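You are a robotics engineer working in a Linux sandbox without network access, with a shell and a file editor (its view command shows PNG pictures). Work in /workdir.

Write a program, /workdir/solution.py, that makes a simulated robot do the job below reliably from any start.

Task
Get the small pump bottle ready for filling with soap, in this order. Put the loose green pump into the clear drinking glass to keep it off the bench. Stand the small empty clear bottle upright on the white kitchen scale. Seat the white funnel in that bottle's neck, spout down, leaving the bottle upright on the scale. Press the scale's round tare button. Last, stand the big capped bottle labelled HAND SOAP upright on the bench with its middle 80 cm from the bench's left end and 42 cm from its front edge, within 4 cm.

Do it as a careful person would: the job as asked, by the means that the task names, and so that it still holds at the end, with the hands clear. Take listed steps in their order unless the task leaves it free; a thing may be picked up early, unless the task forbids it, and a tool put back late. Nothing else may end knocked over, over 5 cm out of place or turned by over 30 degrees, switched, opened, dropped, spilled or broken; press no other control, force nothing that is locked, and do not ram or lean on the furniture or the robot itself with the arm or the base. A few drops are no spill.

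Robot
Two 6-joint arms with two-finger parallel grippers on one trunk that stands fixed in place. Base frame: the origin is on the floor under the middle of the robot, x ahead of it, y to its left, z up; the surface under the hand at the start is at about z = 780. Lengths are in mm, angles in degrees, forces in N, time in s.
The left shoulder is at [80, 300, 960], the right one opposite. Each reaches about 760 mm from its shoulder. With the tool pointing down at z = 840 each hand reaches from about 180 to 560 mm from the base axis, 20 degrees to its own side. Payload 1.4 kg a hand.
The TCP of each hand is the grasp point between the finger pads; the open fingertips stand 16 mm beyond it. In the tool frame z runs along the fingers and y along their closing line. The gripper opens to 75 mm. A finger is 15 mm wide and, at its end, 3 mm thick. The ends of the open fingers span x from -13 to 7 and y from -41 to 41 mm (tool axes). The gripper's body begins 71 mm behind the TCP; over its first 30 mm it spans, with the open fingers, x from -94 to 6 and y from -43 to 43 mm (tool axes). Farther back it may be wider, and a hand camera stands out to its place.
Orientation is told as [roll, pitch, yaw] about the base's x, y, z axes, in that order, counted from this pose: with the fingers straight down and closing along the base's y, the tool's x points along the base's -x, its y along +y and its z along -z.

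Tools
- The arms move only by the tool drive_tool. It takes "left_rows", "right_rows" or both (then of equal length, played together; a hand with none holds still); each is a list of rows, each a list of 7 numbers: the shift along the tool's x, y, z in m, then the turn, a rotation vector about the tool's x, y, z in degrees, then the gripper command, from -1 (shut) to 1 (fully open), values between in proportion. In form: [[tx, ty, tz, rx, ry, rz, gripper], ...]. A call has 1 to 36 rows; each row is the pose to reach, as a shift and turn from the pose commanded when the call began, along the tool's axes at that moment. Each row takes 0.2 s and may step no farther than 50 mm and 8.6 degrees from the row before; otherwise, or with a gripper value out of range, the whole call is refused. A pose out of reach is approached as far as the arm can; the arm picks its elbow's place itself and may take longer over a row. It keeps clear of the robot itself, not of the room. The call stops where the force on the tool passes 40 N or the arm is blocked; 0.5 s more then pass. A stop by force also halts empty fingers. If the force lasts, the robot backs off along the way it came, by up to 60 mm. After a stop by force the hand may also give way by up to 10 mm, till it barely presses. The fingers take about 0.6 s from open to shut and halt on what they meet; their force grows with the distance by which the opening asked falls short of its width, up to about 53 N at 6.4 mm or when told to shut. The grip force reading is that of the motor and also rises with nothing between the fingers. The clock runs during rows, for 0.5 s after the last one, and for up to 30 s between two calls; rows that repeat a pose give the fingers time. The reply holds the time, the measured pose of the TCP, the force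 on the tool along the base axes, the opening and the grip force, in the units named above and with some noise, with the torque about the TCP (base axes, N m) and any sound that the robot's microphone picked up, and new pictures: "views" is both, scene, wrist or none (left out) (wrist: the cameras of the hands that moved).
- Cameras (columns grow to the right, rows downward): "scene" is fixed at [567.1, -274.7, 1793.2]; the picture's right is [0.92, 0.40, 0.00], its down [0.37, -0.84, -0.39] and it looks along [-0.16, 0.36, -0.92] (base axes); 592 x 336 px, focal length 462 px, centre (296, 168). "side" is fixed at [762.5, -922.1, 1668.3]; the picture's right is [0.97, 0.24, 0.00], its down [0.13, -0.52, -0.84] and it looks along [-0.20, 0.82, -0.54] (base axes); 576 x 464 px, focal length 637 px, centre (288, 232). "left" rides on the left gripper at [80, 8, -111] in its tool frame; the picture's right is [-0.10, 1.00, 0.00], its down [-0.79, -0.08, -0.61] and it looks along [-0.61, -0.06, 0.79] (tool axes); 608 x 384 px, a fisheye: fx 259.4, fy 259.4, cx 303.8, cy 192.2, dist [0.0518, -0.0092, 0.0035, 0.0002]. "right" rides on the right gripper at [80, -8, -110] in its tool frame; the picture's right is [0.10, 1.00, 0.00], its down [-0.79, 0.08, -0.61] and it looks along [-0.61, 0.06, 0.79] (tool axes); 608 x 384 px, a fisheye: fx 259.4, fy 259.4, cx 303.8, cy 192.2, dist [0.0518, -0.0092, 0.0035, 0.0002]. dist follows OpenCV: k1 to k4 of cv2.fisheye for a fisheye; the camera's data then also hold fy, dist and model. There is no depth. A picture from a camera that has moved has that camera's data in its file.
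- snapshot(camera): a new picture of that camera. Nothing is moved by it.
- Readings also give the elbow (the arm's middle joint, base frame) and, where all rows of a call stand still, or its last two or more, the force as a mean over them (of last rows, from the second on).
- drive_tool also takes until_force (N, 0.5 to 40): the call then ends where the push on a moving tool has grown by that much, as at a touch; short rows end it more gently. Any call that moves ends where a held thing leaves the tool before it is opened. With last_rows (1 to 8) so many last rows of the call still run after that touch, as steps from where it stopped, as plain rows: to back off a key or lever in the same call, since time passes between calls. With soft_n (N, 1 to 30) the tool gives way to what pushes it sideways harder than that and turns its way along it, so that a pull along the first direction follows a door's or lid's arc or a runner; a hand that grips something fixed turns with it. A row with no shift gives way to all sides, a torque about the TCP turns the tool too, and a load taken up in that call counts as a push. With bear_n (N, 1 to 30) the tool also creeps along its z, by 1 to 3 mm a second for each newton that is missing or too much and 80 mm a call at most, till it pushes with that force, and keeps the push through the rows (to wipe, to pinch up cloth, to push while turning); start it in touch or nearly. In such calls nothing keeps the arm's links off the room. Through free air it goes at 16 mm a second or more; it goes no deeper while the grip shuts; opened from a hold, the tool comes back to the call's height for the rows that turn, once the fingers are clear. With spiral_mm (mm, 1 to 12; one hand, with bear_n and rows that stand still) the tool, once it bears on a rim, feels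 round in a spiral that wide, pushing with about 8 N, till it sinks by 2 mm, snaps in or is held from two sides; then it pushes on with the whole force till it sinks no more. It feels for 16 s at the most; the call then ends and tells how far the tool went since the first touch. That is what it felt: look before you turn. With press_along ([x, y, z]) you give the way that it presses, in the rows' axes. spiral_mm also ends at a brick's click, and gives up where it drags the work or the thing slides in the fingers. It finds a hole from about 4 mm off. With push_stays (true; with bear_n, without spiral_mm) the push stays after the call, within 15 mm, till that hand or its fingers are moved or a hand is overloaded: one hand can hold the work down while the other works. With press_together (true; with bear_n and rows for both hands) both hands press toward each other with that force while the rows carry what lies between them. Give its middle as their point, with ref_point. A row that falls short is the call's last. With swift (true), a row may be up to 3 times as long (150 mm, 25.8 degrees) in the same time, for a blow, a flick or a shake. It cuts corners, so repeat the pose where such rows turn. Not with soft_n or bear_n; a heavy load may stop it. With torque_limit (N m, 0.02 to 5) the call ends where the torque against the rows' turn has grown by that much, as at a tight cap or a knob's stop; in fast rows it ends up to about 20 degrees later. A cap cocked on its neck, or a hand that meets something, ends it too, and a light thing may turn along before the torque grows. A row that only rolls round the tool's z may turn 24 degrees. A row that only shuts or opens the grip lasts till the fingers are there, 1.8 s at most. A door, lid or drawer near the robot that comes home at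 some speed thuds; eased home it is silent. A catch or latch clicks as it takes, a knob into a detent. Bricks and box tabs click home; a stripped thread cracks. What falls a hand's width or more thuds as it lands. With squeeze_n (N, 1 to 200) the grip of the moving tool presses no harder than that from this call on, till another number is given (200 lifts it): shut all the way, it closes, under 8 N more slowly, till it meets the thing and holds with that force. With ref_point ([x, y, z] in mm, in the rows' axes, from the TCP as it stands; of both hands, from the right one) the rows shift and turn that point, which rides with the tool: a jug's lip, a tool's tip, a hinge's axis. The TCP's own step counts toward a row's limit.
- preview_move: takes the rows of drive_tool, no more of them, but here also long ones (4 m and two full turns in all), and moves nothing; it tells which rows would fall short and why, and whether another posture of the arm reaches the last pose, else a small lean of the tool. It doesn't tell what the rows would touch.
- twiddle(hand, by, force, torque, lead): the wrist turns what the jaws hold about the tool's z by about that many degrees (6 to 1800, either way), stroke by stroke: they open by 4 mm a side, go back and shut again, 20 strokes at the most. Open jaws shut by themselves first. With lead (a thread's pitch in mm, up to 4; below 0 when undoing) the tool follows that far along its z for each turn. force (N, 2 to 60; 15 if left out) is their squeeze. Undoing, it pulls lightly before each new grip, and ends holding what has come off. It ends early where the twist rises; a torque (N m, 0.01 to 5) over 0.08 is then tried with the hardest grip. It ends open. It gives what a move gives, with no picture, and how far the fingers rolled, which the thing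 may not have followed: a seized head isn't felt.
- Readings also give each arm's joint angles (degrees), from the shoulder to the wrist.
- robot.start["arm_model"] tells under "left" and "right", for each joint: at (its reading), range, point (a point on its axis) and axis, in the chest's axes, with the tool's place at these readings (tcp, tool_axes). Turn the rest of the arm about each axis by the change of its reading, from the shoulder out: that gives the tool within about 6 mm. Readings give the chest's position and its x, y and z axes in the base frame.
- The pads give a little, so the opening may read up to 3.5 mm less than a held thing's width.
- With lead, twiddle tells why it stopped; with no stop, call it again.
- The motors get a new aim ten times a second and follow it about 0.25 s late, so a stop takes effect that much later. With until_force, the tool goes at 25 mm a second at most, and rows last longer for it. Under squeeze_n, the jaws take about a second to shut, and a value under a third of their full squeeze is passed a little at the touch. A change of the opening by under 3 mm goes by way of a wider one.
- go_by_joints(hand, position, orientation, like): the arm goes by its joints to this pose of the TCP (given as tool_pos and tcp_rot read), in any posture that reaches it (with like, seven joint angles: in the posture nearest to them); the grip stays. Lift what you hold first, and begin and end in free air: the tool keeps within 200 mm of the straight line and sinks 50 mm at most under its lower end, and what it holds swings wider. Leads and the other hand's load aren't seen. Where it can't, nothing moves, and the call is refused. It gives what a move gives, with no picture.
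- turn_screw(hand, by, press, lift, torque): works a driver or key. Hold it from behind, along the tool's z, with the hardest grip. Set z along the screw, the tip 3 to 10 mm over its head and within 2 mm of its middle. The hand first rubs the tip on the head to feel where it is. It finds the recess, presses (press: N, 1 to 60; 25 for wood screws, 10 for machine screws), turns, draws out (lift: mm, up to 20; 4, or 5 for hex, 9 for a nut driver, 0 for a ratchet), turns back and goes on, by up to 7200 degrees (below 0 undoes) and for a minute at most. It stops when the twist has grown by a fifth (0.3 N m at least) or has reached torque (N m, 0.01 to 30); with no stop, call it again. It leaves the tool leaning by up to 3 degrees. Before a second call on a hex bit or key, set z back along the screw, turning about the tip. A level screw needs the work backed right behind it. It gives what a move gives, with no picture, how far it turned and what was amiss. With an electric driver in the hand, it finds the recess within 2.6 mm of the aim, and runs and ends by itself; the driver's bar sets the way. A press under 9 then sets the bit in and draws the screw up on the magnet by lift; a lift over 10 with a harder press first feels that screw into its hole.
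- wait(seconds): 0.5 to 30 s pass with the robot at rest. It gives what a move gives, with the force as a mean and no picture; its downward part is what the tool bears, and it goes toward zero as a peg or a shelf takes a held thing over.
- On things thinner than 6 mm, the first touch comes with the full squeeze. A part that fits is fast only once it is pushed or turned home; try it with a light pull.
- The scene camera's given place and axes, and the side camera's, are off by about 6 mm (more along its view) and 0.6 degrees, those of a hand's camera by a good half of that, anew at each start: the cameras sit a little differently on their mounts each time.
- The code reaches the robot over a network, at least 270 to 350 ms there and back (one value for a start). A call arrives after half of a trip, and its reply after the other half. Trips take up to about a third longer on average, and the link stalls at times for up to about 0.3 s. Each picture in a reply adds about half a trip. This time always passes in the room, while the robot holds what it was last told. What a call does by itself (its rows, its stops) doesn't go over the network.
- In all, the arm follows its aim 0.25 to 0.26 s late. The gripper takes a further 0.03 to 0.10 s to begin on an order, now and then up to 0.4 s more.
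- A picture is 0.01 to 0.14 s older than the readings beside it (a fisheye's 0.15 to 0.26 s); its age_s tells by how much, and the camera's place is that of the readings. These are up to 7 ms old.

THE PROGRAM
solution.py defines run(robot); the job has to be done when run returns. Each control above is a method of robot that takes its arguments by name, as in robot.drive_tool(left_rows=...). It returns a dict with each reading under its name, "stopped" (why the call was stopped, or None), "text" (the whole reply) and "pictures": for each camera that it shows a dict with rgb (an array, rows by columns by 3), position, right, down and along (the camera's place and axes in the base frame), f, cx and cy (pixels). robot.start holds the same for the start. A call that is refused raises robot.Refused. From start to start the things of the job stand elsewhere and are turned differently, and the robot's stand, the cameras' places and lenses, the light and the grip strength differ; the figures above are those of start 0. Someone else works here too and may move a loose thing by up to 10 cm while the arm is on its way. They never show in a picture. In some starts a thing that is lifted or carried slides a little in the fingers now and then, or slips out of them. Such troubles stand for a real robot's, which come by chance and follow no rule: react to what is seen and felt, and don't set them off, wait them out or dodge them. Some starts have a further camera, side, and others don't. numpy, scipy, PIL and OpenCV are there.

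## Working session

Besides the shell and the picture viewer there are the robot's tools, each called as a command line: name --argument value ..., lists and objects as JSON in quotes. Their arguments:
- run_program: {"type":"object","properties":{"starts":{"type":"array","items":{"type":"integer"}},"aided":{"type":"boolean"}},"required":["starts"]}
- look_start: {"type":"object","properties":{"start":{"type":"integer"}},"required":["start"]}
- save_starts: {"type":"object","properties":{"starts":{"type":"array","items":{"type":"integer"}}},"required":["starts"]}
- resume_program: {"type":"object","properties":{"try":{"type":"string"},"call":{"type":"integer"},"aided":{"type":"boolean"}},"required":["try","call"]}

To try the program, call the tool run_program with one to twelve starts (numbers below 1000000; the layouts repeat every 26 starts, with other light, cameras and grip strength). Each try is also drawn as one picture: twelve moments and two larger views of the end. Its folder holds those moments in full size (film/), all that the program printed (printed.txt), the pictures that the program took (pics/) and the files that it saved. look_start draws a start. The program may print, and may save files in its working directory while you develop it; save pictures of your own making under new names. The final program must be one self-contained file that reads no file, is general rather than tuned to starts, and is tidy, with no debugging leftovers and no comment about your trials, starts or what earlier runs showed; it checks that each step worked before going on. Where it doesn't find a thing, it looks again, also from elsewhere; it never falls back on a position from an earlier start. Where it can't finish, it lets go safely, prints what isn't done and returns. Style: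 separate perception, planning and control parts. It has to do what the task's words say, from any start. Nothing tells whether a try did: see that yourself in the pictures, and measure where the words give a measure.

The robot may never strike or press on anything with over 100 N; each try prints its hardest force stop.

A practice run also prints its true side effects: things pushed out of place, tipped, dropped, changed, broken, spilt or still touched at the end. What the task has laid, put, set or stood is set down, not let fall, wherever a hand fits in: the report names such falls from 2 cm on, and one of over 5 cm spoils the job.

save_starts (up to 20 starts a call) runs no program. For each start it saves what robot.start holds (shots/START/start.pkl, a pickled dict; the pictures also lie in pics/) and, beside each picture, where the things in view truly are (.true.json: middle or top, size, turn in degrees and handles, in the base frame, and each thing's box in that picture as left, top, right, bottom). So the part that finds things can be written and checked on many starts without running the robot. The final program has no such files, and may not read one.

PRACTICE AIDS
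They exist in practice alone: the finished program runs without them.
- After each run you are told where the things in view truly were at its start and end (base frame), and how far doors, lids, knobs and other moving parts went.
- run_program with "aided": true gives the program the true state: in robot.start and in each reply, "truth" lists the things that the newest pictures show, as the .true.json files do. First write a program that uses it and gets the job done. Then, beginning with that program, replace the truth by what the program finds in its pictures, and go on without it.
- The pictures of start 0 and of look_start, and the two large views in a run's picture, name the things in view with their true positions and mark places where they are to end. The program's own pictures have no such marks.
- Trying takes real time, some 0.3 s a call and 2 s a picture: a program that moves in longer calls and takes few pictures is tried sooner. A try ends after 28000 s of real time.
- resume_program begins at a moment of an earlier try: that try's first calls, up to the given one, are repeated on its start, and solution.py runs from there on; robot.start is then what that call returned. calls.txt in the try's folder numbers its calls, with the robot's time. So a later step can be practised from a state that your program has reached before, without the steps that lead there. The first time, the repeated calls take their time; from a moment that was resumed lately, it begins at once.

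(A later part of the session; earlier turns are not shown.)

run_program --starts '[90,91,92,93,94,95,96,97,98,99,100,101]' --aided true

```text
start 90: the program ran to its end; ended at 352 s after 152 calls; force stops 0; side effects: none; picture: runs/032_start90/film.png
truly, at the start (base frame, mm): green pump middle [520.0, -185.0, 794.0], turned 0.0 degrees; tumbler middle [436.0, -201.0, 826.0], turned 59.0 degrees; clear bottle middle [648.0, -61.0, 844.0], turned -22.0 degrees; kitchen scale pan top [598.0, 80.0, 798.0], turned -90.0 degrees; small funnel middle [654.0, -290.0, 816.0], turned -8.0 degrees; kitchen scale tare button middle [494.0, 25.0, 799.0], slid to -0.0 (shut 0.0, open 2.0); soap refill bottle middle [781.0, -73.0, 868.0], turned -51.0 degrees; bench top [830.0, -200.0, 780.0], turned -90.0 degrees; green pump head middle [515.0, -270.0, 792.0], slid to -0.0 (shut 0.0, open 11.0); kitchen scale middle [580.0, 80.0, 789.0], turned -90.0 degrees; mug middle [670.0, -540.0, 827.0], turned -115.0 degrees; face cloth middle [751.0, 399.0, 783.0], its own corners [[588.0, 549.0, 783.0], [601.0, 247.0, 783.0], [905.0, 255.0, 783.0], [891.0, 557.0, 783.0]], 100% lying open
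truly, at the end (base frame, mm): green pump middle [442.0, -199.0, 844.0], turned 29.0 degrees; tumbler middle [436.0, -201.0, 826.0], turned 59.0 degrees; clear bottle middle [600.0, 82.0, 862.0], turned 13.0 degrees; kitchen scale pan top [598.0, 80.0, 798.0], turned -90.0 degrees; small funnel middle [600.0, 82.0, 930.0], turned 12.0 degrees; kitchen scale tare button middle [494.0, 25.0, 799.0], slid to -0.0 (shut 0.0, open 2.0); soap refill bottle middle [744.0, -196.0, 868.0], turned -52.0 degrees; bench top [830.0, -200.0, 780.0], turned -90.0 degrees
truly, parts that move: kitchen scale tare button slides from 0 (shut) to 2 (open) mm: -0 at the start, -0 to 2 on the way, -0 at the end; green pump head slides from 0 (shut) to 11 (open) mm: -0 at the start, -0 to -0 on the way, -0 at the end
inject soap 0.5
Trouble: the held thing left the tool
153 calls; cpu 42; ['127']

start 91: the program ran to its end; ended at 776 s after 197 calls; force stops 0; side effects: funnel tipped; picture: runs/032_start91/film.png
truly, at the start (base frame, mm): green pump middle [470.0, -135.0, 794.0], turned 0.0 degrees; tumbler middle [340.0, -82.0, 826.0], turned -37.0 degrees; clear bottle middle [584.0, -18.0, 844.0], turned 101.0 degrees; kitchen scale pan top [548.0, 130.0, 798.0], turned -90.0 degrees; small funnel middle [671.0, -251.0, 816.0], turned -128.0 degrees; kitchen scale tare button middle [444.0, 75.0, 799.0], slid to -0.0 (shut 0.0, open 2.0); soap refill bottle middle [735.0, -33.0, 868.0], turned 12.0 degrees; bench top [780.0, -150.0, 780.0], turned -90.0 degrees; green pump head middle [465.0, -220.0, 792.0], slid to -0.0 (shut 0.0, open 11.0); kitchen scale middle [530.0, 130.0, 789.0], turned -90.0 degrees; mug middle [620.0, -490.0, 827.0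], turned -115.0 degrees; face cloth middle [701.0, 449.0, 783.0], its own corners [[538.0, 599.0, 783.0], [551.0, 297.0, 783.0], [855.0, 305.0, 783.0], [841.0, 607.0, 783.0]], 100% lying open; mug middle [600.0, -640.0, 827.0], turned -75.0 degrees; refill bottle cap middle [735.0, -33.0, 950.0], turned 12.0 degrees
truly, at the end (base frame, mm): green pump middle [346.0, -80.0, 844.0], turned 29.0 degrees; tumbler middle [340.0, -82.0, 826.0], turned -37.0 degrees; clear bottle middle [550.0, 131.0, 862.0], turned 116.0 degrees; kitchen scale pan top [548.0, 130.0, 798.0], turned -90.0 degrees; small funnel middle [591.0, 63.0, 834.0], turned 158.0 degrees; kitchen scale tare button middle [444.0, 75.0, 799.0], slid to -0.0 (shut 0.0, open 2.0); soap refill bottle middle [735.0, -33.0, 868.0], turned 12.0 degrees; bench top [780.0, -150.0, 780.0], turned -90.0 degrees
truly, parts that move: kitchen scale tare button slides from 0 (shut) to 2 (open) mm: -0 at the start, -0 to -0 on the way, -0 at the end; green pump head slides from 0 (shut) to 11 (open) mm: -0 at the start, -0 to -0 on the way, -0 at the end
inject funnel 0.93
Trouble: the held thing left the tool
Trouble: the funnel was not found
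Trouble: the funnel was not found
Not done: seat the funnel in the bottle
Not done: press the tare button
Not done: stand the soap bottle at its place
198 calls; cpu 360; ['81', '138', '196']

start 92: the program ran to its end; ended at 495 s after 181 calls; force stops 0; side effects: none; picture: runs/032_start92/film.png
truly, at the start (base frame, mm): green pump middle [420.0, 15.0, 794.0], turned 0.0 degrees; tumbler middle [317.0, 140.0, 826.0], turned 3.0 degrees; clear bottle middle [550.0, 139.0, 844.0], turned -157.0 degrees; kitchen scale pan top [498.0, 280.0, 798.0], turned -90.0 degrees; small funnel middle [629.0, -119.0, 816.0], turned -54.0 degrees; kitchen scale tare button middle [394.0, 225.0, 799.0], slid to -0.0 (shut 0.0, open 2.0); soap refill bottle middle [714.0, 131.0, 868.0], turned 170.0 degrees; bench top [730.0, 0.0, 780.0], turned -90.0 degrees; kitchen scale middle [480.0, 280.0, 789.0], turned -90.0 degrees; mug middle [570.0, -340.0, 827.0], turned -115.0 degrees; mug middle [550.0, -490.0, 827.0], turned -75.0 degrees; green pump head middle [415.0, -70.0, 792.0], slid to -0.0 (shut 0.0, open 11.0); refill bottle cap middle [714.0, 131.0, 950.0], turned 170.0 degrees; teaspoon middle [760.0, -330.0, 787.0], turned -6.0 degrees; face cloth middle [651.0, 599.0, 783.0], its own corners [[488.0, 749.0, 783.0], [501.0, 447.0, 783.0], [805.0, 455.0, 783.0], [791.0, 757.0, 783.0]], 100% lying open; night light middle [562.0, -666.0, 800.0], turned 110.0 degrees
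truly, at the end (base frame, mm): green pump middle [318.0, 134.0, 844.0], turned -89.0 degrees; tumbler middle [317.0, 140.0, 826.0], turned 3.0 degrees; clear bottle middle [500.0, 280.0, 862.0], turned -142.0 degrees; kitchen scale pan top [498.0, 280.0, 798.0], turned -90.0 degrees; small funnel middle [500.0, 280.0, 930.0], turned 26.0 degrees; kitchen scale tare button middle [394.0, 225.0, 799.0], slid to -0.0 (shut 0.0, open 2.0); soap refill bottle middle [645.0, 1.0, 868.0], turned 155.0 degrees; bench top [730.0, 0.0, 780.0], turned -90.0 degrees
truly, parts that move: kitchen scale tare button slides from 0 (shut) to 2 (open) mm: -0 at the start, -0 to 2 on the way, -0 at the end; green pump head slides from 0 (shut) to 11 (open) mm: -0 at the start, -0 to -0 on the way, -0 at the end; kettle switch turns from 0 (shut) to 14 (open) degrees: 0 at the start, 0 to 0 on the way, 0 at the end
inject funnel 0.8
Trouble: the held thing left the tool
182 calls; cpu 110; ['82']

start 93: the program ran to its end; ended at 399 s after 168 calls; force stops 0; side effects: none; picture: runs/032_start93/film.png
truly, at the start (base frame, mm): green pump middle [420.0, 15.0, 794.0], turned 0.0 degrees; tumbler middle [340.0, 84.0, 826.0], turned -66.0 degrees; clear bottle middle [551.0, 105.0, 844.0], turned -169.0 degrees; kitchen scale pan top [498.0, 280.0, 798.0], turned -90.0 degrees; small funnel middle [662.0, 16.0, 816.0], turned 166.0 degrees; kitchen scale tare button middle [394.0, 225.0, 799.0], slid to -0.0 (shut 0.0, open 2.0); soap refill bottle middle [715.0, 112.0, 868.0], turned -84.0 degrees; bench top [730.0, 0.0, 780.0], turned -90.0 degrees; kitchen scale middle [480.0, 280.0, 789.0], turned -90.0 degrees; mug middle [570.0, -340.0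, 827.0], turned -115.0 degrees; mug middle [550.0, -490.0, 827.0], turned -75.0 degrees; green pump head middle [415.0, -70.0, 792.0], slid to -0.0 (shut 0.0, open 11.0); refill bottle cap middle [715.0, 112.0, 950.0], turned -84.0 degrees; teaspoon middle [760.0, -330.0, 787.0], turned -6.0 degrees; face cloth middle [651.0, 599.0, 783.0], its own corners [[488.0, 749.0, 783.0], [501.0, 447.0, 783.0], [805.0, 455.0, 783.0], [791.0, 757.0, 783.0]], 100% lying open; night light middle [562.0, -666.0, 800.0], turned 110.0 degrees
truly, at the end (base frame, mm): green pump middle [345.0, 79.0, 844.0], turned -9.0 degrees; tumbler middle [340.0, 84.0, 826.0], turned -66.0 degrees; clear bottle middle [500.0, 280.0, 862.0], turned -152.0 degrees; kitchen scale pan top [498.0, 280.0, 798.0], turned -90.0 degrees; small funnel middle [500.0, 280.0, 930.0], turned -179.0 degrees; kitchen scale tare button middle [394.0, 225.0, 799.0], slid to -0.0 (shut 0.0, open 2.0); soap refill bottle middle [639.0, 2.0, 868.0], turned -99.0 degrees; bench top [730.0, 0.0, 780.0], turned -90.0 degrees
truly, parts that move: kitchen scale tare button slides from 0 (shut) to 2 (open) mm: -0 at the start, -0 to 2 on the way, -0 at the end; green pump head slides from 0 (shut) to 11 (open) mm: -0 at the start, -0 to -0 on the way, -0 at the end; kettle switch turns from 0 (shut) to 14 (open) degrees: 0 at the start, 0 to 0 on the way, 0 at the end
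inject funnel 0.6
Trouble: the held thing left the tool
Trouble: stopped in row 19 (left hand): the held thing left the tool; the commanded pose is now the measured one
169 calls; cpu 43; ['79', '143']

start 94: the program ran to its end; ended at 212 s after 65 calls; force stops 0; side effects: none; picture: runs/032_start94/film.png
truly, at the start (base frame, mm): green pump middle [520.0, -185.0, 794.0], turned 0.0 degrees; tumbler middle [353.0, -118.0, 826.0], turned 173.0 degrees; clear bottle middle [631.0, -86.0, 844.0], turned 38.0 degrees; kitchen scale pan top [598.0, 80.0, 798.0], turned -90.0 degrees; small funnel middle [598.0, -301.0, 816.0], turned 44.0 degrees; kitchen scale tare button middle [494.0, 25.0, 799.0], slid to -0.0 (shut 0.0, open 2.0); soap refill bottle middle [793.0, -72.0, 868.0], turned -164.0 degrees; bench top [830.0, -200.0, 780.0], turned -90.0 degrees; green pump head middle [515.0, -270.0, 792.0], slid to -0.0 (shut 0.0, open 11.0); kitchen scale middle [580.0, 80.0, 789.0], turned -90.0 degrees; mug middle [670.0, -540.0, 827.0], turned -115.0 degrees; face cloth middle [751.0, 399.0, 783.0], its own corners [[588.0, 549.0, 783.0], [601.0, 247.0, 783.0], [905.0, 255.0, 783.0], [891.0, 557.0, 783.0]], 100% lying open
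truly, at the end (base frame, mm): green pump middle [595.0, -39.0, 797.0], turned -4.0 degrees; tumbler middle [353.0, -118.0, 826.0], turned 173.0 degrees; clear bottle middle [632.0, -85.0, 844.0], turned 38.0 degrees; kitchen scale pan top [598.0, 80.0, 798.0], turned -90.0 degrees; small funnel middle [598.0, -301.0, 816.0], turned 44.0 degrees; kitchen scale tare button middle [494.0, 25.0, 799.0], slid to -0.0 (shut 0.0, open 2.0); soap refill bottle middle [793.0, -72.0, 868.0], turned -164.0 degrees; bench top [830.0, -200.0, 780.0], turned -90.0 degrees
truly, parts that move: kitchen scale tare button slides from 0 (shut) to 2 (open) mm: -0 at the start, -0 to -0 on the way, -0 at the end; green pump head slides from 0 (shut) to 11 (open) mm: -0 at the start, -0 to -0 on the way, -0 at the end
inject pump 0.3
Trouble: the held thing left the tool
Trouble: no hand can take the pump where it is
Trouble: no hand can take the pump where it is
Trouble: no hand can take the pump where it is
Trouble: no hand can take the pump where it is
Trouble: no hand can take the pump where it is
Trouble: no hand can take the pump where it is
Trouble: no hand can take the pump where it is
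Trouble: no hand can take the pump where it is
Not done: put the pump into the glass
Not done: stand the clear bottle on the scale
Not done: seat the funnel in the bottle
Not done: press the tare button
Not done: stand the soap bottle at its place
66 calls; cpu 24; ['27', '33', '37', '41', '45', '49', '53', '57', '61']

start 95: the program ran to its end; ended at 468 s after 129 calls; force stops 0; side effects: bottle tipped; bottle was dropped, not set down; picture: runs/032_start95/film.png
truly, at the start (base frame, mm): green pump middle [470.0, -135.0, 794.0], turned 0.0 degrees; tumbler middle [483.0, -14.0, 826.0], turned 93.0 degrees; clear bottle middle [593.0, -17.0, 844.0], turned 95.0 degrees; kitchen scale pan top [548.0, 130.0, 798.0], turned -90.0 degrees; small funnel middle [602.0, -294.0, 816.0], turned 165.0 degrees; kitchen scale tare button middle [444.0, 75.0, 799.0], slid to -0.0 (shut 0.0, open 2.0); soap refill bottle middle [762.0, -22.0, 868.0], turned 143.0 degrees; bench top [780.0, -150.0, 780.0], turned -90.0 degrees; green pump head middle [465.0, -220.0, 792.0], slid to -0.0 (shut 0.0, open 11.0); kitchen scale middle [530.0, 130.0, 789.0], turned -90.0 degrees; mug middle [620.0, -490.0, 827.0], turned -115.0 degrees; face cloth middle [701.0, 449.0, 783.0], its own corners [[538.0, 599.0, 783.0], [551.0, 297.0, 783.0], [855.0, 305.0, 783.0], [841.0, 607.0, 783.0]], 100% lying open; mug middle [600.0, -640.0, 827.0], turned -75.0 degrees
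truly, at the end (base frame, mm): green pump middle [488.0, -10.0, 844.0], turned 46.0 degrees; tumbler middle [483.0, -14.0, 826.0], turned 93.0 degrees; clear bottle middle [602.0, 248.0, 809.0], turned 151.0 degrees; kitchen scale pan top [548.0, 130.0, 798.0], turned -90.0 degrees; small funnel middle [602.0, -294.0, 816.0], turned 165.0 degrees; kitchen scale tare button middle [444.0, 75.0, 799.0], slid to -0.0 (shut 0.0, open 2.0); soap refill bottle middle [762.0, -22.0, 868.0], turned 143.0 degrees; bench top [780.0, -150.0, 780.0], turned -90.0 degrees
truly, parts that move: kitchen scale tare button slides from 0 (shut) to 2 (open) mm: -0 at the start, -0 to -0 on the way, -0 at the end; green pump head slides from 0 (shut) to 11 (open) mm: -0 at the start, -0 to -0 on the way, -0 at the end
inject bottle 0.75
Trouble: the held thing left the tool
Trouble: the bottle is not where it was
Trouble: no hand can take the bottle where it is
Trouble: no hand can take the bottle where it is
Trouble: the bottle is not where it was
Trouble: the bottle is not where it was
Trouble: the bottle is not where it was
Trouble: the bottle is not where it was
Trouble: the bottle is not where it was
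Not done: stand the clear bottle on the scale
Not done: seat the funnel in the bottle
Not done: press the tare button
Not done: stand the soap bottle at its place
130 calls; cpu 125; ['60', '75', '81', '85', '91', '99', '107', '115', '123']

start 96: the program ran to its end; ended at 372 s after 159 calls; force stops 0; side effects: none; picture: runs/032_start96/film.png
truly, at the start (base frame, mm): green pump middle [420.0, -185.0, 794.0], turned 0.0 degrees; tumbler middle [300.0, -113.0, 826.0], turned 75.0 degrees; clear bottle middle [544.0, -66.0, 844.0], turned -174.0 degrees; kitchen scale pan top [498.0, 80.0, 798.0], turned -90.0 degrees; small funnel middle [581.0, -211.0, 816.0], turned 133.0 degrees; kitchen scale tare button middle [394.0, 25.0, 799.0], slid to -0.0 (shut 0.0, open 2.0); soap refill bottle middle [698.0, -61.0, 868.0], turned -76.0 degrees; bench top [730.0, -200.0, 780.0], turned -90.0 degrees; green pump head middle [415.0, -270.0, 792.0], slid to -0.0 (shut 0.0, open 11.0); kitchen scale middle [480.0, 80.0, 789.0], turned -90.0 degrees; face cloth middle [651.0, 399.0, 783.0], its own corners [[488.0, 549.0, 783.0], [501.0, 247.0, 783.0], [805.0, 255.0, 783.0], [791.0, 557.0, 783.0]], 100% lying open; mug middle [570.0, -540.0, 827.0], turned -115.0 degrees; refill bottle cap middle [698.0, -61.0, 950.0], turned -76.0 degrees; mug middle [550.0, -690.0, 827.0], turned -75.0 degrees
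truly, at the end (base frame, mm): green pump middle [304.0, -107.0, 844.0], turned 112.0 degrees; tumbler middle [300.0, -113.0, 826.0], turned 75.0 degrees; clear bottle middle [496.0, 81.0, 862.0], turned -163.0 degrees; kitchen scale pan top [498.0, 80.0, 798.0], turned -90.0 degrees; small funnel middle [495.0, 82.0, 930.0], turned 160.0 degrees; kitchen scale tare button middle [394.0, 25.0, 799.0], slid to -0.0 (shut 0.0, open 2.0); soap refill bottle middle [643.0, -196.0, 868.0], turned -90.0 degrees; bench top [730.0, -200.0, 780.0], turned -90.0 degrees
truly, parts that move: kitchen scale tare button slides from 0 (shut) to 2 (open) mm: -0 at the start, -0 to 2 on the way, -0 at the end; green pump head slides from 0 (shut) to 11 (open) mm: -0 at the start, -0 to -0 on the way, -0 at the end
inject funnel 0.45
Trouble: the held thing left the tool
160 calls; cpu 42; ['89']

start 97: the program ran to its end; ended at 421 s after 160 calls; force stops 0; side effects: bottle was dropped, not set down; picture: runs/032_start97/film.png
truly, at the start (base frame, mm): green pump middle [470.0, -85.0, 794.0], turned 0.0 degrees; tumbler middle [465.0, 38.0, 826.0], turned 98.0 degrees; clear bottle middle [600.0, 3.0, 844.0], turned 78.0 degrees; kitchen scale pan top [548.0, 180.0, 798.0], turned -90.0 degrees; small funnel middle [558.0, -233.0, 816.0], turned 13.0 degrees; kitchen scale tare button middle [444.0, 125.0, 799.0], slid to -0.0 (shut 0.0, open 2.0); soap refill bottle middle [740.0, 10.0, 868.0], turned -69.0 degrees; bench top [780.0, -100.0, 780.0], turned -90.0 degrees; green pump head middle [465.0, -170.0, 792.0], slid to -0.0 (shut 0.0, open 11.0); kitchen scale middle [530.0, 180.0, 789.0], turned -90.0 degrees; mug middle [620.0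, -440.0, 827.0], turned -115.0 degrees; mug middle [600.0, -590.0, 827.0], turned -75.0 degrees; face cloth middle [701.0, 499.0, 783.0], its own corners [[538.0, 649.0, 783.0], [551.0, 347.0, 783.0], [855.0, 355.0, 783.0], [841.0, 657.0, 783.0]], 100% lying open
truly, at the end (base frame, mm): green pump middle [471.0, 41.0, 844.0], turned 26.0 degrees; tumbler middle [465.0, 38.0, 826.0], turned 98.0 degrees; kitchen scale pan top [548.0, 180.0, 798.0], turned -90.0 degrees; small funnel middle [558.0, -233.0, 816.0], turned 13.0 degrees; kitchen scale tare button middle [444.0, 125.0, 799.0], slid to -0.0 (shut 0.0, open 2.0); soap refill bottle middle [740.0, 10.0, 868.0], turned -69.0 degrees; bench top [780.0, -100.0, 780.0], turned -90.0 degrees
truly, parts that move: kitchen scale tare button slides from 0 (shut) to 2 (open) mm: -0 at the start, -0 to -0 on the way, -0 at the end; green pump head slides from 0 (shut) to 11 (open) mm: -0 at the start, -0 to -0 on the way, -0 at the end; small spray bottle trigger turns from 0 (shut) to 20 (open) degrees: -0 at the start, -0 to -0 on the way, -0 at the end
inject bottle 0.95
Trouble: the funnel may have moved
Trouble: the held thing left the tool
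Trouble: stopped in row 22 (left hand): the held thing left the tool; the commanded pose is now the measured one
Trouble: no hand can take the bottle where it is
Trouble: no hand can take the bottle where it is
Trouble: no hand can take the bottle where it is
Trouble: no hand can take the bottle where it is
Trouble: no hand can take the bottle where it is
Trouble: no hand can take the bottle where it is
Trouble: no hand can take the bottle where it is
Not done: stand the clear bottle on the scale
Not done: seat the funnel in the bottle
Not done: press the tare button
Not done: stand the soap bottle at its place
161 calls; cpu 71; ['47', '66', '71', '118', '130', '134', '144', '148', '152']

start 98: the program ran to its end; ended at 358 s after 158 calls; force stops 0; side effects: none; picture: runs/032_start98/film.png
truly, at the start (base frame, mm): green pump middle [520.0, -185.0, 794.0], turned 0.0 degrees; tumbler middle [411.0, -175.0, 826.0], turned -1.0 degrees; clear bottle middle [637.0, -79.0, 844.0], turned -76.0 degrees; kitchen scale pan top [598.0, 80.0, 798.0], turned -90.0 degrees; small funnel middle [614.0, -197.0, 816.0], turned 120.0 degrees; kitchen scale tare button middle [494.0, 25.0, 799.0], slid to -0.0 (shut 0.0, open 2.0); soap refill bottle middle [794.0, -78.0, 868.0], turned 62.0 degrees; bench top [830.0, -200.0, 780.0], turned -90.0 degrees; green pump head middle [515.0, -270.0, 792.0], slid to -0.0 (shut 0.0, open 11.0); kitchen scale middle [580.0, 80.0, 789.0], turned -90.0 degrees; mug middle [670.0, -540.0, 827.0], turned -115.0 degrees; face cloth middle [751.0, 399.0, 783.0], its own corners [[588.0, 549.0, 783.0], [601.0, 247.0, 783.0], [905.0, 255.0, 783.0], [891.0, 557.0, 783.0]], 100% lying open
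truly, at the end (base frame, mm): green pump middle [417.0, -171.0, 844.0], turned 78.0 degrees; tumbler middle [411.0, -175.0, 826.0], turned -1.0 degrees; clear bottle middle [599.0, 81.0, 862.0], turned -32.0 degrees; kitchen scale pan top [598.0, 80.0, 798.0], turned -90.0 degrees; small funnel middle [599.0, 81.0, 930.0], turned 129.0 degrees; kitchen scale tare button middle [494.0, 25.0, 799.0], slid to -0.0 (shut 0.0, open 2.0); soap refill bottle middle [739.0, -191.0, 868.0], turned 54.0 degrees; bench top [830.0, -200.0, 780.0], turned -90.0 degrees
truly, parts that move: kitchen scale tare button slides from 0 (shut) to 2 (open) mm: -0 at the start, -0 to 2 on the way, -0 at the end; green pump head slides from 0 (shut) to 11 (open) mm: -0 at the start, -0 to -0 on the way, -0 at the end
inject pump 0.75
Trouble: the held thing left the tool
159 calls; cpu 46; ['28']

start 99: the program ran to its end; ended at 409 s after 172 calls; force stops 0; side effects: none; picture: runs/032_start99/film.png
truly, at the start (base frame, mm): green pump middle [463.0, 201.0, 794.0], turned 45.0 degrees; tumbler middle [293.0, 143.0, 826.0], turned 146.0 degrees; clear bottle middle [485.0, 385.0, 844.0], turned 37.0 degrees; kitchen scale pan top [331.0, 444.0, 798.0], turned -45.0 degrees; small funnel middle [564.0, 308.0, 816.0], turned 96.0 degrees; kitchen scale tare button middle [296.0, 332.0, 799.0], slid to -0.0 (shut 0.0, open 2.0); soap refill bottle middle [598.0, 482.0, 868.0], turned 91.0 degrees; bench top [693.0, 410.0, 780.0], turned -45.0 degrees; kitchen scale middle [318.0, 431.0, 789.0], turned -45.0 degrees; green pump head middle [520.0, 138.0, 792.0], slid to -0.0 (shut 0.0, open 11.0); refill bottle cap middle [598.0, 482.0, 950.0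], turned 91.0 degrees
truly, at the end (base frame, mm): green pump middle [290.0, 135.0, 844.0], turned -22.0 degrees; tumbler middle [293.0, 143.0, 826.0], turned 146.0 degrees; clear bottle middle [333.0, 446.0, 862.0], turned 62.0 degrees; kitchen scale pan top [331.0, 444.0, 798.0], turned -45.0 degrees; small funnel middle [333.0, 446.0, 930.0], turned 166.0 degrees; kitchen scale tare button middle [296.0, 332.0, 799.0], slid to -0.0 (shut 0.0, open 2.0); soap refill bottle middle [619.0, 360.0, 868.0], turned 79.0 degrees; bench top [693.0, 410.0, 780.0], turned -45.0 degrees; kitchen scale middle [318.0, 431.0, 789.0], turned -45.0 degrees; face cloth middle [213.0, 778.0, 783.0], its own corners [[-8.0, 768.0, 783.0], [215.0, 564.0, 783.0], [424.0, 785.0, 783.0], [201.0, 989.0, 783.0]], 100% lying open
truly, parts that move: kitchen scale tare button slides from 0 (shut) to 2 (open) mm: -0 at the start, -0 to 2 on the way, -0 at the end; green pump head slides from 0 (shut) to 11 (open) mm: -0 at the start, -0 to -0 on the way, -0 at the end
inject funnel 0.25
Trouble: the held thing left the tool
Trouble: the funnel is not where it was
173 calls; cpu 57; ['85', '98']

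start 100: the program ran to its end; ended at 418 s after 168 calls; force stops 0; side effects: none; picture: runs/032_start100/film.png
truly, at the start (base frame, mm): green pump middle [420.0, -85.0, 794.0], turned 0.0 degrees; tumbler middle [423.0, 36.0, 826.0], turned 174.0 degrees; clear bottle middle [539.0, 15.0, 844.0], turned -175.0 degrees; kitchen scale pan top [498.0, 180.0, 798.0], turned -90.0 degrees; small funnel middle [623.0, -211.0, 816.0], turned -107.0 degrees; kitchen scale tare button middle [394.0, 125.0, 799.0], slid to -0.0 (shut 0.0, open 2.0); soap refill bottle middle [690.0, 33.0, 868.0], turned -153.0 degrees; bench top [730.0, -100.0, 780.0], turned -90.0 degrees; green pump head middle [415.0, -170.0, 792.0], slid to -0.0 (shut 0.0, open 11.0); kitchen scale middle [480.0, 180.0, 789.0], turned -90.0 degrees; mug middle [570.0, -440.0, 827.0], turned -115.0 degrees; mug middle [550.0, -590.0, 827.0], turned -75.0 degrees; face cloth middle [651.0, 499.0, 783.0], its own corners [[488.0, 649.0, 783.0], [501.0, 347.0, 783.0], [805.0, 355.0, 783.0], [791.0, 657.0, 783.0]], 100% lying open; refill bottle cap middle [690.0, 33.0, 950.0], turned -153.0 degrees; teaspoon middle [760.0, -430.0, 787.0], turned -6.0 degrees
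truly, at the end (base frame, mm): green pump middle [428.0, 42.0, 844.0], turned 108.0 degrees; tumbler middle [423.0, 36.0, 826.0], turned 174.0 degrees; clear bottle middle [489.0, 181.0, 862.0], turned 163.0 degrees; kitchen scale pan top [498.0, 180.0, 798.0], turned -90.0 degrees; small funnel middle [489.0, 181.0, 930.0], turned -69.0 degrees; kitchen scale tare button middle [394.0, 125.0, 799.0], slid to -0.0 (shut 0.0, open 2.0); soap refill bottle middle [643.0, -93.0, 868.0], turned -162.0 degrees; bench top [730.0, -100.0, 780.0], turned -90.0 degrees
truly, parts that move: kitchen scale tare button slides from 0 (shut) to 2 (open) mm: -0 at the start, -0 to 2 on the way, -0 at the end; green pump head slides from 0 (shut) to 11 (open) mm: -0 at the start, -0 to -0 on the way, -0 at the end
inject pump 0.95
Trouble: the held thing left the tool
169 calls; cpu 62; ['28']

start 101: the program ran to its end; ended at 557 s after 200 calls; force stops 0; side effects: bottle tipped; bottle is still touched; bottle was dropped, not set down; picture: runs/032_start101/film.png
truly, at the start (base frame, mm): green pump middle [470.0, 65.0, 794.0], turned 0.0 degrees; tumbler middle [321.0, 157.0, 826.0], turned 142.0 degrees; clear bottle middle [597.0, 179.0, 844.0], turned -117.0 degrees; kitchen scale pan top [548.0, 330.0, 798.0], turned -90.0 degrees; small funnel middle [647.0, -41.0, 816.0], turned -50.0 degrees; kitchen scale tare button middle [444.0, 275.0, 799.0], slid to -0.0 (shut 0.0, open 2.0); soap refill bottle middle [765.0, 186.0, 868.0], turned -6.0 degrees; bench top [780.0, 50.0, 780.0], turned -90.0 degrees; kitchen scale middle [530.0, 330.0, 789.0], turned -90.0 degrees; mug middle [620.0, -290.0, 827.0], turned -115.0 degrees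; mug middle [600.0, -440.0, 827.0], turned -75.0 degrees; green pump head middle [465.0, -20.0, 792.0], slid to -0.0 (shut 0.0, open 11.0); refill bottle cap middle [765.0, 186.0, 950.0], turned -6.0 degrees; night light middle [612.0, -616.0, 800.0], turned 110.0 degrees; kettle switch middle [753.0, -537.0, 818.0], turned to 0.0 degrees (shut 0.0, open 14.0); teaspoon middle [810.0, -280.0, 787.0], turned -6.0 degrees
truly, at the end (base frame, mm): green pump middle [322.0, 150.0, 844.0], turned -48.0 degrees; tumbler middle [321.0, 157.0, 826.0], turned 142.0 degrees; clear bottle middle [67.0, 177.0, 106.0], turned -119.0 degrees; kitchen scale pan top [548.0, 330.0, 798.0], turned -90.0 degrees; small funnel middle [647.0, -41.0, 816.0], turned -50.0 degrees; kitchen scale tare button middle [444.0, 275.0, 799.0], slid to -0.0 (shut 0.0, open 2.0); soap refill bottle middle [765.0, 186.0, 868.0], turned -6.0 degrees; bench top [780.0, 50.0, 780.0], turned -90.0 degrees
truly, parts that move: kitchen scale tare button slides from 0 (shut) to 2 (open) mm: -0 at the start, -0 to -0 on the way, -0 at the end; green pump head slides from 0 (shut) to 11 (open) mm: -0 at the start, -0 to -0 on the way, -0 at the end; kettle switch turns from 0 (shut) to 14 (open) degrees: 0 at the start, 0 to 0 on the way, 0 at the end; kettle lid turns from 0 (shut) to 82 (open) degrees: -0 at the start, -0 to -0 on the way, -0 at the end
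inject bottle 0.3
Trouble: the held thing left the tool
Trouble: the bottle was not found
Trouble: the bottle was not found
Not done: stand the clear bottle on the scale
Not done: seat the funnel in the bottle
Not done: press the tare button
Not done: stand the soap bottle at its place
201 calls; cpu 102; ['59', '129', '198']
```

```bash
cd /workdir/runs; for r in 012_start1 018_start7 019_start14 021_start35 027_start52 032_start93; do echo == $r; grep -v "look\|SEEK\|find\|try " $r/trace.txt | grep -B6 -A5 "TEXT.*left the tool" | cut -c1-140 | grep "true\|PUT_DOWN\|TEXT\|grip"; done; cd ../dev; ./trs 032_start97 55 125 | grep -v "look\|find\|VIEW" | cut -c1-130 | head -90
```

```text
== 012_start1
 45   grip (0,) w 41.7 14.0
 47       true clear bottle [659.0, -69.0, 844.0] -> [660.0, -69.0, 862.0]
 48 PUT_DOWN bottle right
 49       true clear bottle [660.0, -69.0, 862.0] -> [621.0, -63.0, 845.0]
 49 TEXT stopped in row 6 (right hand): the held thing left the tool; the commanded pose is now the measured one ['stopped in row 6 (right h
 52   grip (75.0,) w 74.7 0.1
== 018_start7
119   grip (0, 200) w 31.8 54.4
121       true soap refill bottle [762.0, -11.0, 868.0] -> [762.0, -10.0, 891.0]
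122 PUT_DOWN soap right
123       true soap refill bottle [762.0, -10.0, 891.0] -> [757.0, -17.0, 868.0]
123 TEXT stopped in row 8 (right hand): the held thing left the tool; the commanded pose is now the measured one []
124   grip (0.0,) w 0.0 42.0
== 019_start14
157   grip (0, 200) w 31.8 57.6
158 PUT_DOWN soap left
159       true soap refill bottle [715.0, 132.0, 868.0] -> [704.0, 135.0, 868.0]
159 TEXT stopped in row 9 (left hand): the held thing left the tool; the commanded pose is now the measured one []
160   grip (0.0,) w 0.0 42.2
== 021_start35
111   grip (0, 200) w 31.4 50.4
112 PUT_DOWN soap right
113       true soap refill bottle [697.0, -61.0, 868.0] -> [688.0, -65.0, 868.0]
113 TEXT stopped in row 12 (right hand): the held thing left the tool; the commanded pose is now the measured one []
114   grip (0.0,) w 0.0 36.1
== 027_start52
168   grip (0, 200) w 31.6 52.3
169 PUT_DOWN soap left
170       true soap refill bottle [702.0, 139.0, 868.0] -> [689.0, 142.0, 868.0]
170 TEXT stopped in row 10 (left hand): the held thing left the tool; the commanded pose is now the measured one []
171   grip (0.0,) w 0.0 40.7
== 032_start93
141   grip (0, 200) w 32.0 54.0
142 PUT_DOWN soap left
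143       true soap refill bottle [715.0, 112.0, 868.0] -> [702.0, 80.0, 868.0]
143 TEXT stopped in row 19 (left hand): the held thing left the tool; the commanded pose is now the measured one []
144   grip (0.0,) w 0.0 41.8
 55 move left t 147.1 [592.5 21.5 877.2] err [ 0.9 -0.7 0.3] F [-10.7 5.5 -2. ] w 75.1
 57 move left t 149.9 [602.8 2.5 850. ] err [-0.3 -0.6 -0.1] F [-9. 3.8 -0.2] w 75.1
 59 grip (0, 15) w 42.2 14.8
 60 PUT_DOWN bottle left
 61 true clear bottle [601, 2, 844] -> [598, 3, 857]
 61 move left t 156.9 [601. 3.6 861.8] err [-2.3 1.3 -9.3] F [-0.8 0.1 -2.6] w 42.2
 63 true clear bottle [598, 3, 857] -> [546, 180, 1093]
 64 true clear bottle [546, 180, 1093] -> [548, 180, 904]
 65 true clear bottle [548, 180, 904] -> [548, 181, 862]
 66 TROUBLE the held thing left the tool
 66 LOSE bottle
 67 grip (39.2,) w 40.0 4.4
 68 true clear bottle [549, 180, 863] -> [547, 181, 950]
 68 move left t 177.8 [549.7 178.9 997.5] err [-1.4 0.2 -1.2] F [-0.9 0.7 -2.8] w 39.6
 69 true clear bottle [547, 181, 950] -> [90, 524, 1002]
 69 move left t 182.9 [ 92.9 518.8 1052.3] err [1.3 0.1 0.5] F [0.9 1.7 2.3] w 39.6
 70 LOCATE bottle
 70 INSPECT bottle
 71 true clear bottle [90, 524, 1002] -> [386, 58, 959]
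 71 TEXT stopped in row 22 (left hand): the held thing left the tool; the commanded pose is now the measured one []
 71 TROUBLE stopped in row 22 (left hand): the held thing left the tool; the commanded pose is now the measured one
 72 true clear bottle [386, 58, 959] -> [330, 469, 844]
 72 TEXT None ['heard: thud']
 72 move left t 195.3 [ 91. 517.2 1053.4] err [-0.4 -1.5 1.6] F [1.1 1.2 2.2] w 39.2
 73 LOCATE bottle
 73 INSPECT bottle
 74 move left t 202.0 [ 405.7 58.4 1008.2] err [ 2.9 2.7 -0.5] F [-7.1 6. -3.8] w 39.2
 75 INSPECT bottle
 76 move left t 205.2 [ 481.3 197.5 1044.1] err [-2.5 1.8 -2. ] F [ 3.4 -3. 2.3] w 39.2
 77 INSPECT bottle
 78 move left t 208.7 [428. -4.4 953.6] err [-0. -1.3 2.3] F [-3.5 3.5 -2.1] w 39.2
 79 INSPECT bottle
 80 move left t 214.2 [ 441.2 70.1 1009.2] err [ 1.2 -2. 0.6] F [ 4.1 -3. 3. ] w 39.2
 81 INSPECT bottle
 82 move left t 219.0 [ 472.8 127.2 1030.2] err [ 0.2 -1.6 -1. ] F [ 2.5 -1.1 0.8] w 39.2
 84 move left t 224.6 [ 89.1 518.3 1055. ] err [-2.3 -0.4 1.9] F [-0.2 1.9 2.5] w 39.2
 85 INSPECT bottle
 86 move left t 231.8 [ 504.4 262.5 1030.5] err [-0.6 0.9 -0.7] F [-4.6 -1.2 -2.4] w 39.2
 87 INSPECT bottle
 88 move left t 235.4 [571.7 211.8 960.9] err [ 1.7 -0.5 2. ] F [-6.4 0.8 -1.2] w 39.2
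 89 INSPECT bottle
 90 move left t 239.4 [434.7 35.9 952.1] err [-0.1 -1.9 0.9] F [ 4.7 -4.2 1.6] w 39.2
 92 move left t 243.1 [ 470.3 199.8 1006.8] err [ 0.5 0.1 -0.8] F [ 2.2 -1. 0.6] w 39.2
 93 INSPECT bottle
 94 move left t 250.0 [ 588.6 349.6 1021.6] err [ 1. 1. -0.4] F [-6.1 -1.4 -2.5] w 39.2
 95 INSPECT bottle
 96 move left t 253.9 [673.8 162.7 976.3] err [-1.7 0. -4.8] F [ 8.3 -2.1 1.2] w 39.2
 97 INSPECT bottle
 98 move left t 257.6 [616.4 238.3 977.2] err [-2.9 -0.5 -1.2] F [ 2.6 -1.2 0.2] w 39.2
100 move left t 260.6 [462.5 228.5 987.8] err [ 0.3 0.6 -1. ] F [ 4.4 -1.5 2. ] w 39.2
101 INSPECT bottle
102 move left t 268.9 [589.2 193.7 977.7] err [-0.7 0.1 -0.2] F [-5.2 3.5 -1.5] w 39.2
103 INSPECT bottle
104 move left t 274.0 [594.8 473.3 978.3] err [0. 2. 0.5] F [6.4 4.1 2. ] w 39.2
105 INSPECT bottle
106 move left t 279.0 [653.9 149.2 980. ] err [-0.9 -2.9 -1.5] F [13.3 -2.9 2.4] w 39.2
108 move left t 282.9 [504.8 163.9 988.3] err [-2.4 1.3 -1.1] F [ 5.3 -1.5 2.1] w 39.2
109 INSPECT bottle
110 move left t 287.1 [494.5 119. 989.7] err [-0.9 1.3 -0.8] F [-5.7 1.6 -1.9] w 39.2
111 INSPECT bottle
112 move left t 291.4 [677.1 171.4 985.2] err [ 1.3 -0. 4.1] F [ 4.1 -2.1 1.5] w 39.2
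113 INSPECT bottle
114 move left t 293.9 [682.5 164.3 978.3] err [0.7 1.3 0.5] F [-3.6 1.7 -0.9] w 39.2
116 move left t 297.3 [ 575.2 54.9 1025.8] err [-1.6 -1.3 0.7] F [ 6.7 -4.1 2.4] w 39.2
118 move left t 303.8 [ 92.1 519. 1052.6] err [ 1.3 -1.1 0.3] F [2.4 2. 2.5] w 39.2
118 BRING bottle
118 plan grasp bottle None
118 TOW bottle
118 LOSE bottle
118 TROUBLE no hand can take the bottle where it is
119 LOCATE bottle
119 INSPECT bottle
120 move left t 310.8 [ 590.2 173.3 1052.1] err [-0.8 -3.4 0.7] F [-6.4 2.9 -3.7] w 39.2
122 move left t 313.7 [551.3 42.5 982.7] err [ 0.5 -0.8 -1.1] F [-0.4 -1. 1.4] w 39.2
123 INSPECT bottle
124 move left t 318.2 [ 575.5 87.1 1026.5] err [-0.3 1.2 1.5] F [-7.3 2.5 -3.8] w 39.2
```

```bash
cd /workdir/dev; export OMP_NUM_THREADS=1; ./tr 032_start95 56 100 150 | grep -v "VIEW" | head -150; python show.py all 032_start95 63 65 67 69 73 75
```

```text
 56 look left [-0.1 0.4 0.4] sca0.91 soa0.58 pum0.70 fun0.60 gla0.92 bot0.42 grip [ 41.6 -2. 75.2 -141.5 -71.7 42. ]
 56 SEEK_IN_HAND bottle
 56 look left [ 0. -0. -0.] bot0.47 grip [ 42.2 -2.4 74.6 -140. -71.8 43.5]
 56 look left [ 0. -0. -0.] bot0.46 grip [ 42.3 -4.4 75. -138.6 -68.9 45. ]
 56 LOWER left
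 57 true clear bottle [592, -18, 872] -> [456, 89, 1120]
 58 true clear bottle [456, 89, 1120] -> [524, 130, 1082]
 59 true clear bottle [524, 130, 1082] -> [602, 248, 809]
 59 TEXT None ['heard: thud']
 60 TROUBLE the held thing left the tool
 60 RECOVER left
 60 LOSE bottle
 61 grip (0,) w 0.0 27.0
 61 RECOVER right
 62 move left t 164.0 [ 92.3 515.2 1049.4] err [ 0.6 -1.3 1. ] F [0.9 1. 1.3] w 0.0
 63 look scene 0 fro0.85 sca0.83 soa0.58 pum0.69 fun0.97 gla0.86
 63 look scene 0 fro0.85 sca0.83 soa0.58 pum0.69 fun0.97 gla0.86
 63 LOCATE bottle
 63 find bottle scene 0.10[580. 193.] 0.09[623. 251.]
 63 find bottle scene 0.21[569. 205.] 0.19[624. 287.] 0.18[618. 280.] 0.15[575. 223.]
 63 INSPECT bottle
 64 move left t 170.9 [ 518. 263.9 1008.8] err [ 0.3 -0.8 0.1] F [ 0.9 -1.7 -0.6] w 0.0
 65 look left [-0.3 -0.3 -1.4] sca0.82 soa0.63 pum0.63 fun0.53 gla0.83 end0.71
 65 try bottle 0.50 [612. 256. 790.] 98 60
 65 try bottle 0.40 [596. 229. 806.] 84 -115
 65 try bottle 0.42 [585. 223. 820.] 87 -114
 65 look left [-1.2 0.3 0. ] bot0.53
 66 move left t 175.5 [553.4 204.5 939.4] err [-0.7 -1.4 -2. ] F [-4.1 1.7 0.5] w 0.0
 67 look left [-0.1 3.2 0.8] sca0.73 soa0.58 end0.86 bot0.30
 67 INSPECT bottle
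 68 move left t 179.7 [ 415.7 171.6 1193.4] err [ 0.1 -1.9 0.4] F [ 3.1 -1.2 4. ] w 0.0
 69 look left [-0.1 1.4 -0. ] soa0.66 pum0.67 fun0.66
 69 INSPECT bottle
 70 move left t 183.7 [491.5 155.2 990.6] err [-0.3 -1.1 0.6] F [1.2 0. 0.8] w 0.0
 71 look left [-0.4 0.1 0.2] sca0.89 soa0.60 pum0.66 end0.79
 71 try bottle 0.57 [613. 261. 793.] 97 61
 71 try bottle 0.44 [592. 227. 807.] 84 -117
 71 try bottle 0.51 [614. 264. 793.] 96 60
 71 look left [-0.7 0.2 -0. ] bot0.51
 71 look scene 0 fro0.86 sca0.83 soa0.58 pum0.72 fun0.97 gla0.86 bot0.26
 72 move left t 190.1 [ 86.1 520.6 1048.6] err [-0.4 1.4 1.2] F [1.8 1.7 1.9] w 0.0
 72 BRING bottle
 72 plan grasp bottle None
 72 PICK bottle
 72 APPROACH bottle
 74 move left t 212.1 [604.2 263.3 880.7] err [ 2.1 -0.5 1.4] F [10.2 -2. 1.6] w 74.5
 75 look left [-1. -4.4 -1.2] fro0.80 sca0.82 soa0.51 bot0.21
 75 SEEK_NEARBY bottle
 75 find bottle left 0.12[652. 187.] 0.12[583. 261.] 0.12[639. 160.] 0.11[581. 361.]
 75 LOSE bottle
 75 TROUBLE the bottle is not where it was
 75 RECOVER left
 76 move left t 217.0 [ 596.1 258.8 1002.2] err [ 5.9 -2.3 4.1] F [11.4 -1.9 1.8] w 74.5
 76 RECOVER right
 77 move left t 224.4 [ 85.3 518. 1048.8] err [-0.6 -1.3 1.9] F [1.4 1.3 1.8] w 74.5
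 78 look scene 0 fro0.86 sca0.83 soa0.59 pum0.71 fun0.97 gla0.86
 78 look scene 0 fro0.86 sca0.83 soa0.59 pum0.72 fun0.98 gla0.86
 78 LOCATE bottle
 78 find bottle scene 0.10[579. 195.] 0.07[622. 252.]
 78 find bottle scene 0.21[568. 206.] 0.19[620. 289.] 0.15[566. 236.] 0.14[553. 330.]
 78 INSPECT bottle
 79 move left t 230.8 [482.1 268.1 991.4] err [ 0.2 -0. 1.1] F [-3.4 0.2 -1.4] w 74.5
 80 look left [-0.7 0.4 -0. ] sca0.82 soa0.60 pum0.67 fun0.56 gla0.80 end0.82
 80 try bottle 0.57 [615. 256. 792.] 98 64
 80 try bottle 0.60 [618. 255. 793.] 101 61
 80 try bottle 0.42 [599. 228. 802.] 88 -111
 80 look left [-0.9 0.1 0. ] bot0.60
 80 look scene 0 fro0.86 sca0.83 soa0.59 pum0.72 fun0.98 gla0.86 bot0.10
 81 move left t 237.1 [ 85.9 517. 1047.5] err [ 1. -1.7 0.9] F [1.7 1.7 3.5] w 74.5
 81 BRING bottle
 81 plan grasp bottle None
 81 TOW bottle
 81 LOSE bottle
 81 TROUBLE no hand can take the bottle where it is
 81 RECOVER left
 81 RECOVER right
 82 look scene 0 fro0.85 sca0.83 soa0.60 pum0.72 fun0.98 gla0.86
 82 look scene 0 fro0.85 sca0.83 soa0.60 pum0.72 fun0.98 gla0.86
 82 LOCATE bottle
 82 find bottle scene 0.10[574. 187.] 0.08[621. 252.]
 82 find bottle scene 0.21[569. 205.] 0.20[622. 288.] 0.16[569. 233.] 0.16[613. 287.]
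 82 INSPECT bottle
 83 move left t 243.6 [481.8 269.3 991.5] err [1.4 1. 1.2] F [-0.9 0.3 -0.3] w 74.5
 84 look left [-0.5 0.4 -0. ] sca0.81 soa0.60 pum0.68 fun0.65 gla0.79 end0.79
 84 try bottle 0.50 [607. 250. 798.] 93 67
 84 try bottle 0.58 [621. 255. 790.] 102 60
 84 try bottle 0.39 [597. 228. 803.] 87 -113
 84 try bottle 0.40 [584. 223. 817.] 89 -108
 84 look left [ 0.1 -0.1 -0. ] bot0.61
 84 look scene 0 fro0.85 sca0.83 soa0.60 pum0.72 fun0.97 gla0.86 bot0.11
 85 move left t 249.8 [ 86.9 517.7 1047.7] err [ 1.8 -0.9 1.2] F [1. 1.4 1.6] w 74.5
 85 BRING bottle
 85 plan grasp bottle None
 85 TOW bottle
 85 LOSE bottle
 85 TROUBLE no hand can take the bottle where it is
 85 RECOVER left
 85 RECOVER right
 86 look scene 0 fro0.85 sca0.83 soa0.60 pum0.72 fun0.97 gla0.86
 86 look scene 0 fro0.85 sca0.83 soa0.59 pum0.72 fun0.97 gla0.86
 86 LOCATE bottle
 86 find bottle scene 0.10[573. 193.] 0.10[617. 253.]
 86 find bottle scene 0.22[567. 206.] 0.20[622. 287.] 0.17[577. 220.] 0.17[616. 286.]
 86 INSPECT bottle
 87 move left t 256.6 [482. 268.8 990.6] err [0.9 0.9 0.3] F [-4.2 0. -2.6] w 74.5
 88 look left [-0.3 0.4 0. ] sca0.81 soa0.65 pum0.64 fun0.58 gla0.81 end0.78
 88 try bottle 0.49 [615. 257. 792.] 97 62
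 88 try bottle 0.60 [620. 255. 791.] 103 60
 88 try bottle 0.50 [618. 258. 791.] 99 61
 88 try bottle 0.43 [583. 224. 819.] 88 -110
 88 look left [ 0. 0. -0.] bot0.58
 88 look scene 0 fro0.85 sca0.83 soa0.59 pum0.73 fun0.97 gla0.86 bot0.13
 89 move left t 262.7 [ 86.1 516.5 1049.4] err [ 0.9 -1.9 2.9] F [0.2 1.4 2.3] w 74.5
 89 BRING bottle
 89 plan grasp bottle None
 89 PICK bottle
 89 APPROACH bottle
 90 move left t 280.0 [574. 208.9 881.5] err [ 2.6 -0. 0.9] F [2.7 0.3 1.1] w 74.5
 91 look left [0.4 0.2 0.5] sca0.66 soa0.64 end0.87 bot0.19
 91 SEEK_NEARBY bottle
 91 find bottle left 0.14[574. 211.] 0.12[633. 256.] 0.11[607. 210.] 0.10[553. 273.]
 91 try bottle 0.41 [608. 264. 794.] 96 58
 91 try bottle 0.26 [580. 268. 799.] 90 115
 91 LOSE bottle
 91 TROUBLE the bottle is not where it was
 91 RECOVER left
 92 move left t 285.7 [ 565.9 210.2 1003. ] err [ 1.6 -1. 4.6] F [ 9.4 -2.3 3.8] w 74.5
 92 RECOVER right
 93 move left t 291.2 [ 85.3 518.3 1046.8] err [ 0.1 -0.2 0.3] F [0.9 0.3 1.8] w 74.5
 94 look scene 0 fro0.85 sca0.83 soa0.60 pum0.73 fun0.97 gla0.85
 94 look scene 0 fro0.85 sca0.83 soa0.60 pum0.73 fun0.97 gla0.86
 94 LOCATE bottle
 94 find bottle scene 0.11[578. 193.] 0.08[620. 253.]
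 94 find bottle scene 0.22[567. 206.] 0.20[622. 287.] 0.17[574. 222.] 0.16[618. 283.]
 94 INSPECT bottle
 95 move left t 297.5 [481.2 269.5 991.3] err [0.2 1.6 1. ] F [-6.9 0.1 -3.5] w 74.5
 96 look left [-0.2 0.4 0. ] sca0.81 soa0.61 pum0.66 fun0.66 gla0.77 end0.79
 96 try bottle 0.44 [608. 250. 798.] 93 66
 96 try bottle 0.61 [620. 255. 792.] 104 59
 96 try bottle 0.44 [622. 257. 788.] 101 56
 96 try bottle 0.41 [586. 222. 815.] 90 -108
 96 look left [-0. -0. 0.] bot0.60
 96 look scene 0 fro0.85 sca0.83 soa0.60 pum0.73 fun0.97 gla0.86 bot0.16
 97 move left t 303.6 [ 84.8 517.1 1048.9] err [-0.4 -1.2 2.4] F [1. 1.2 2.2] w 74.5
 97 BRING bottle
 97 plan grasp bottle None
 97 PICK bottle
 97 APPROACH bottle
 98 move left t 320.8 [570.9 209.6 874.2] err [-0.8 -0. -6.3] F [-0.9 -0.3 0.6] w 74.5
 99 look left [0.2 0.1 0.1] sca0.65 soa0.67 end0.86 bot0.15
```

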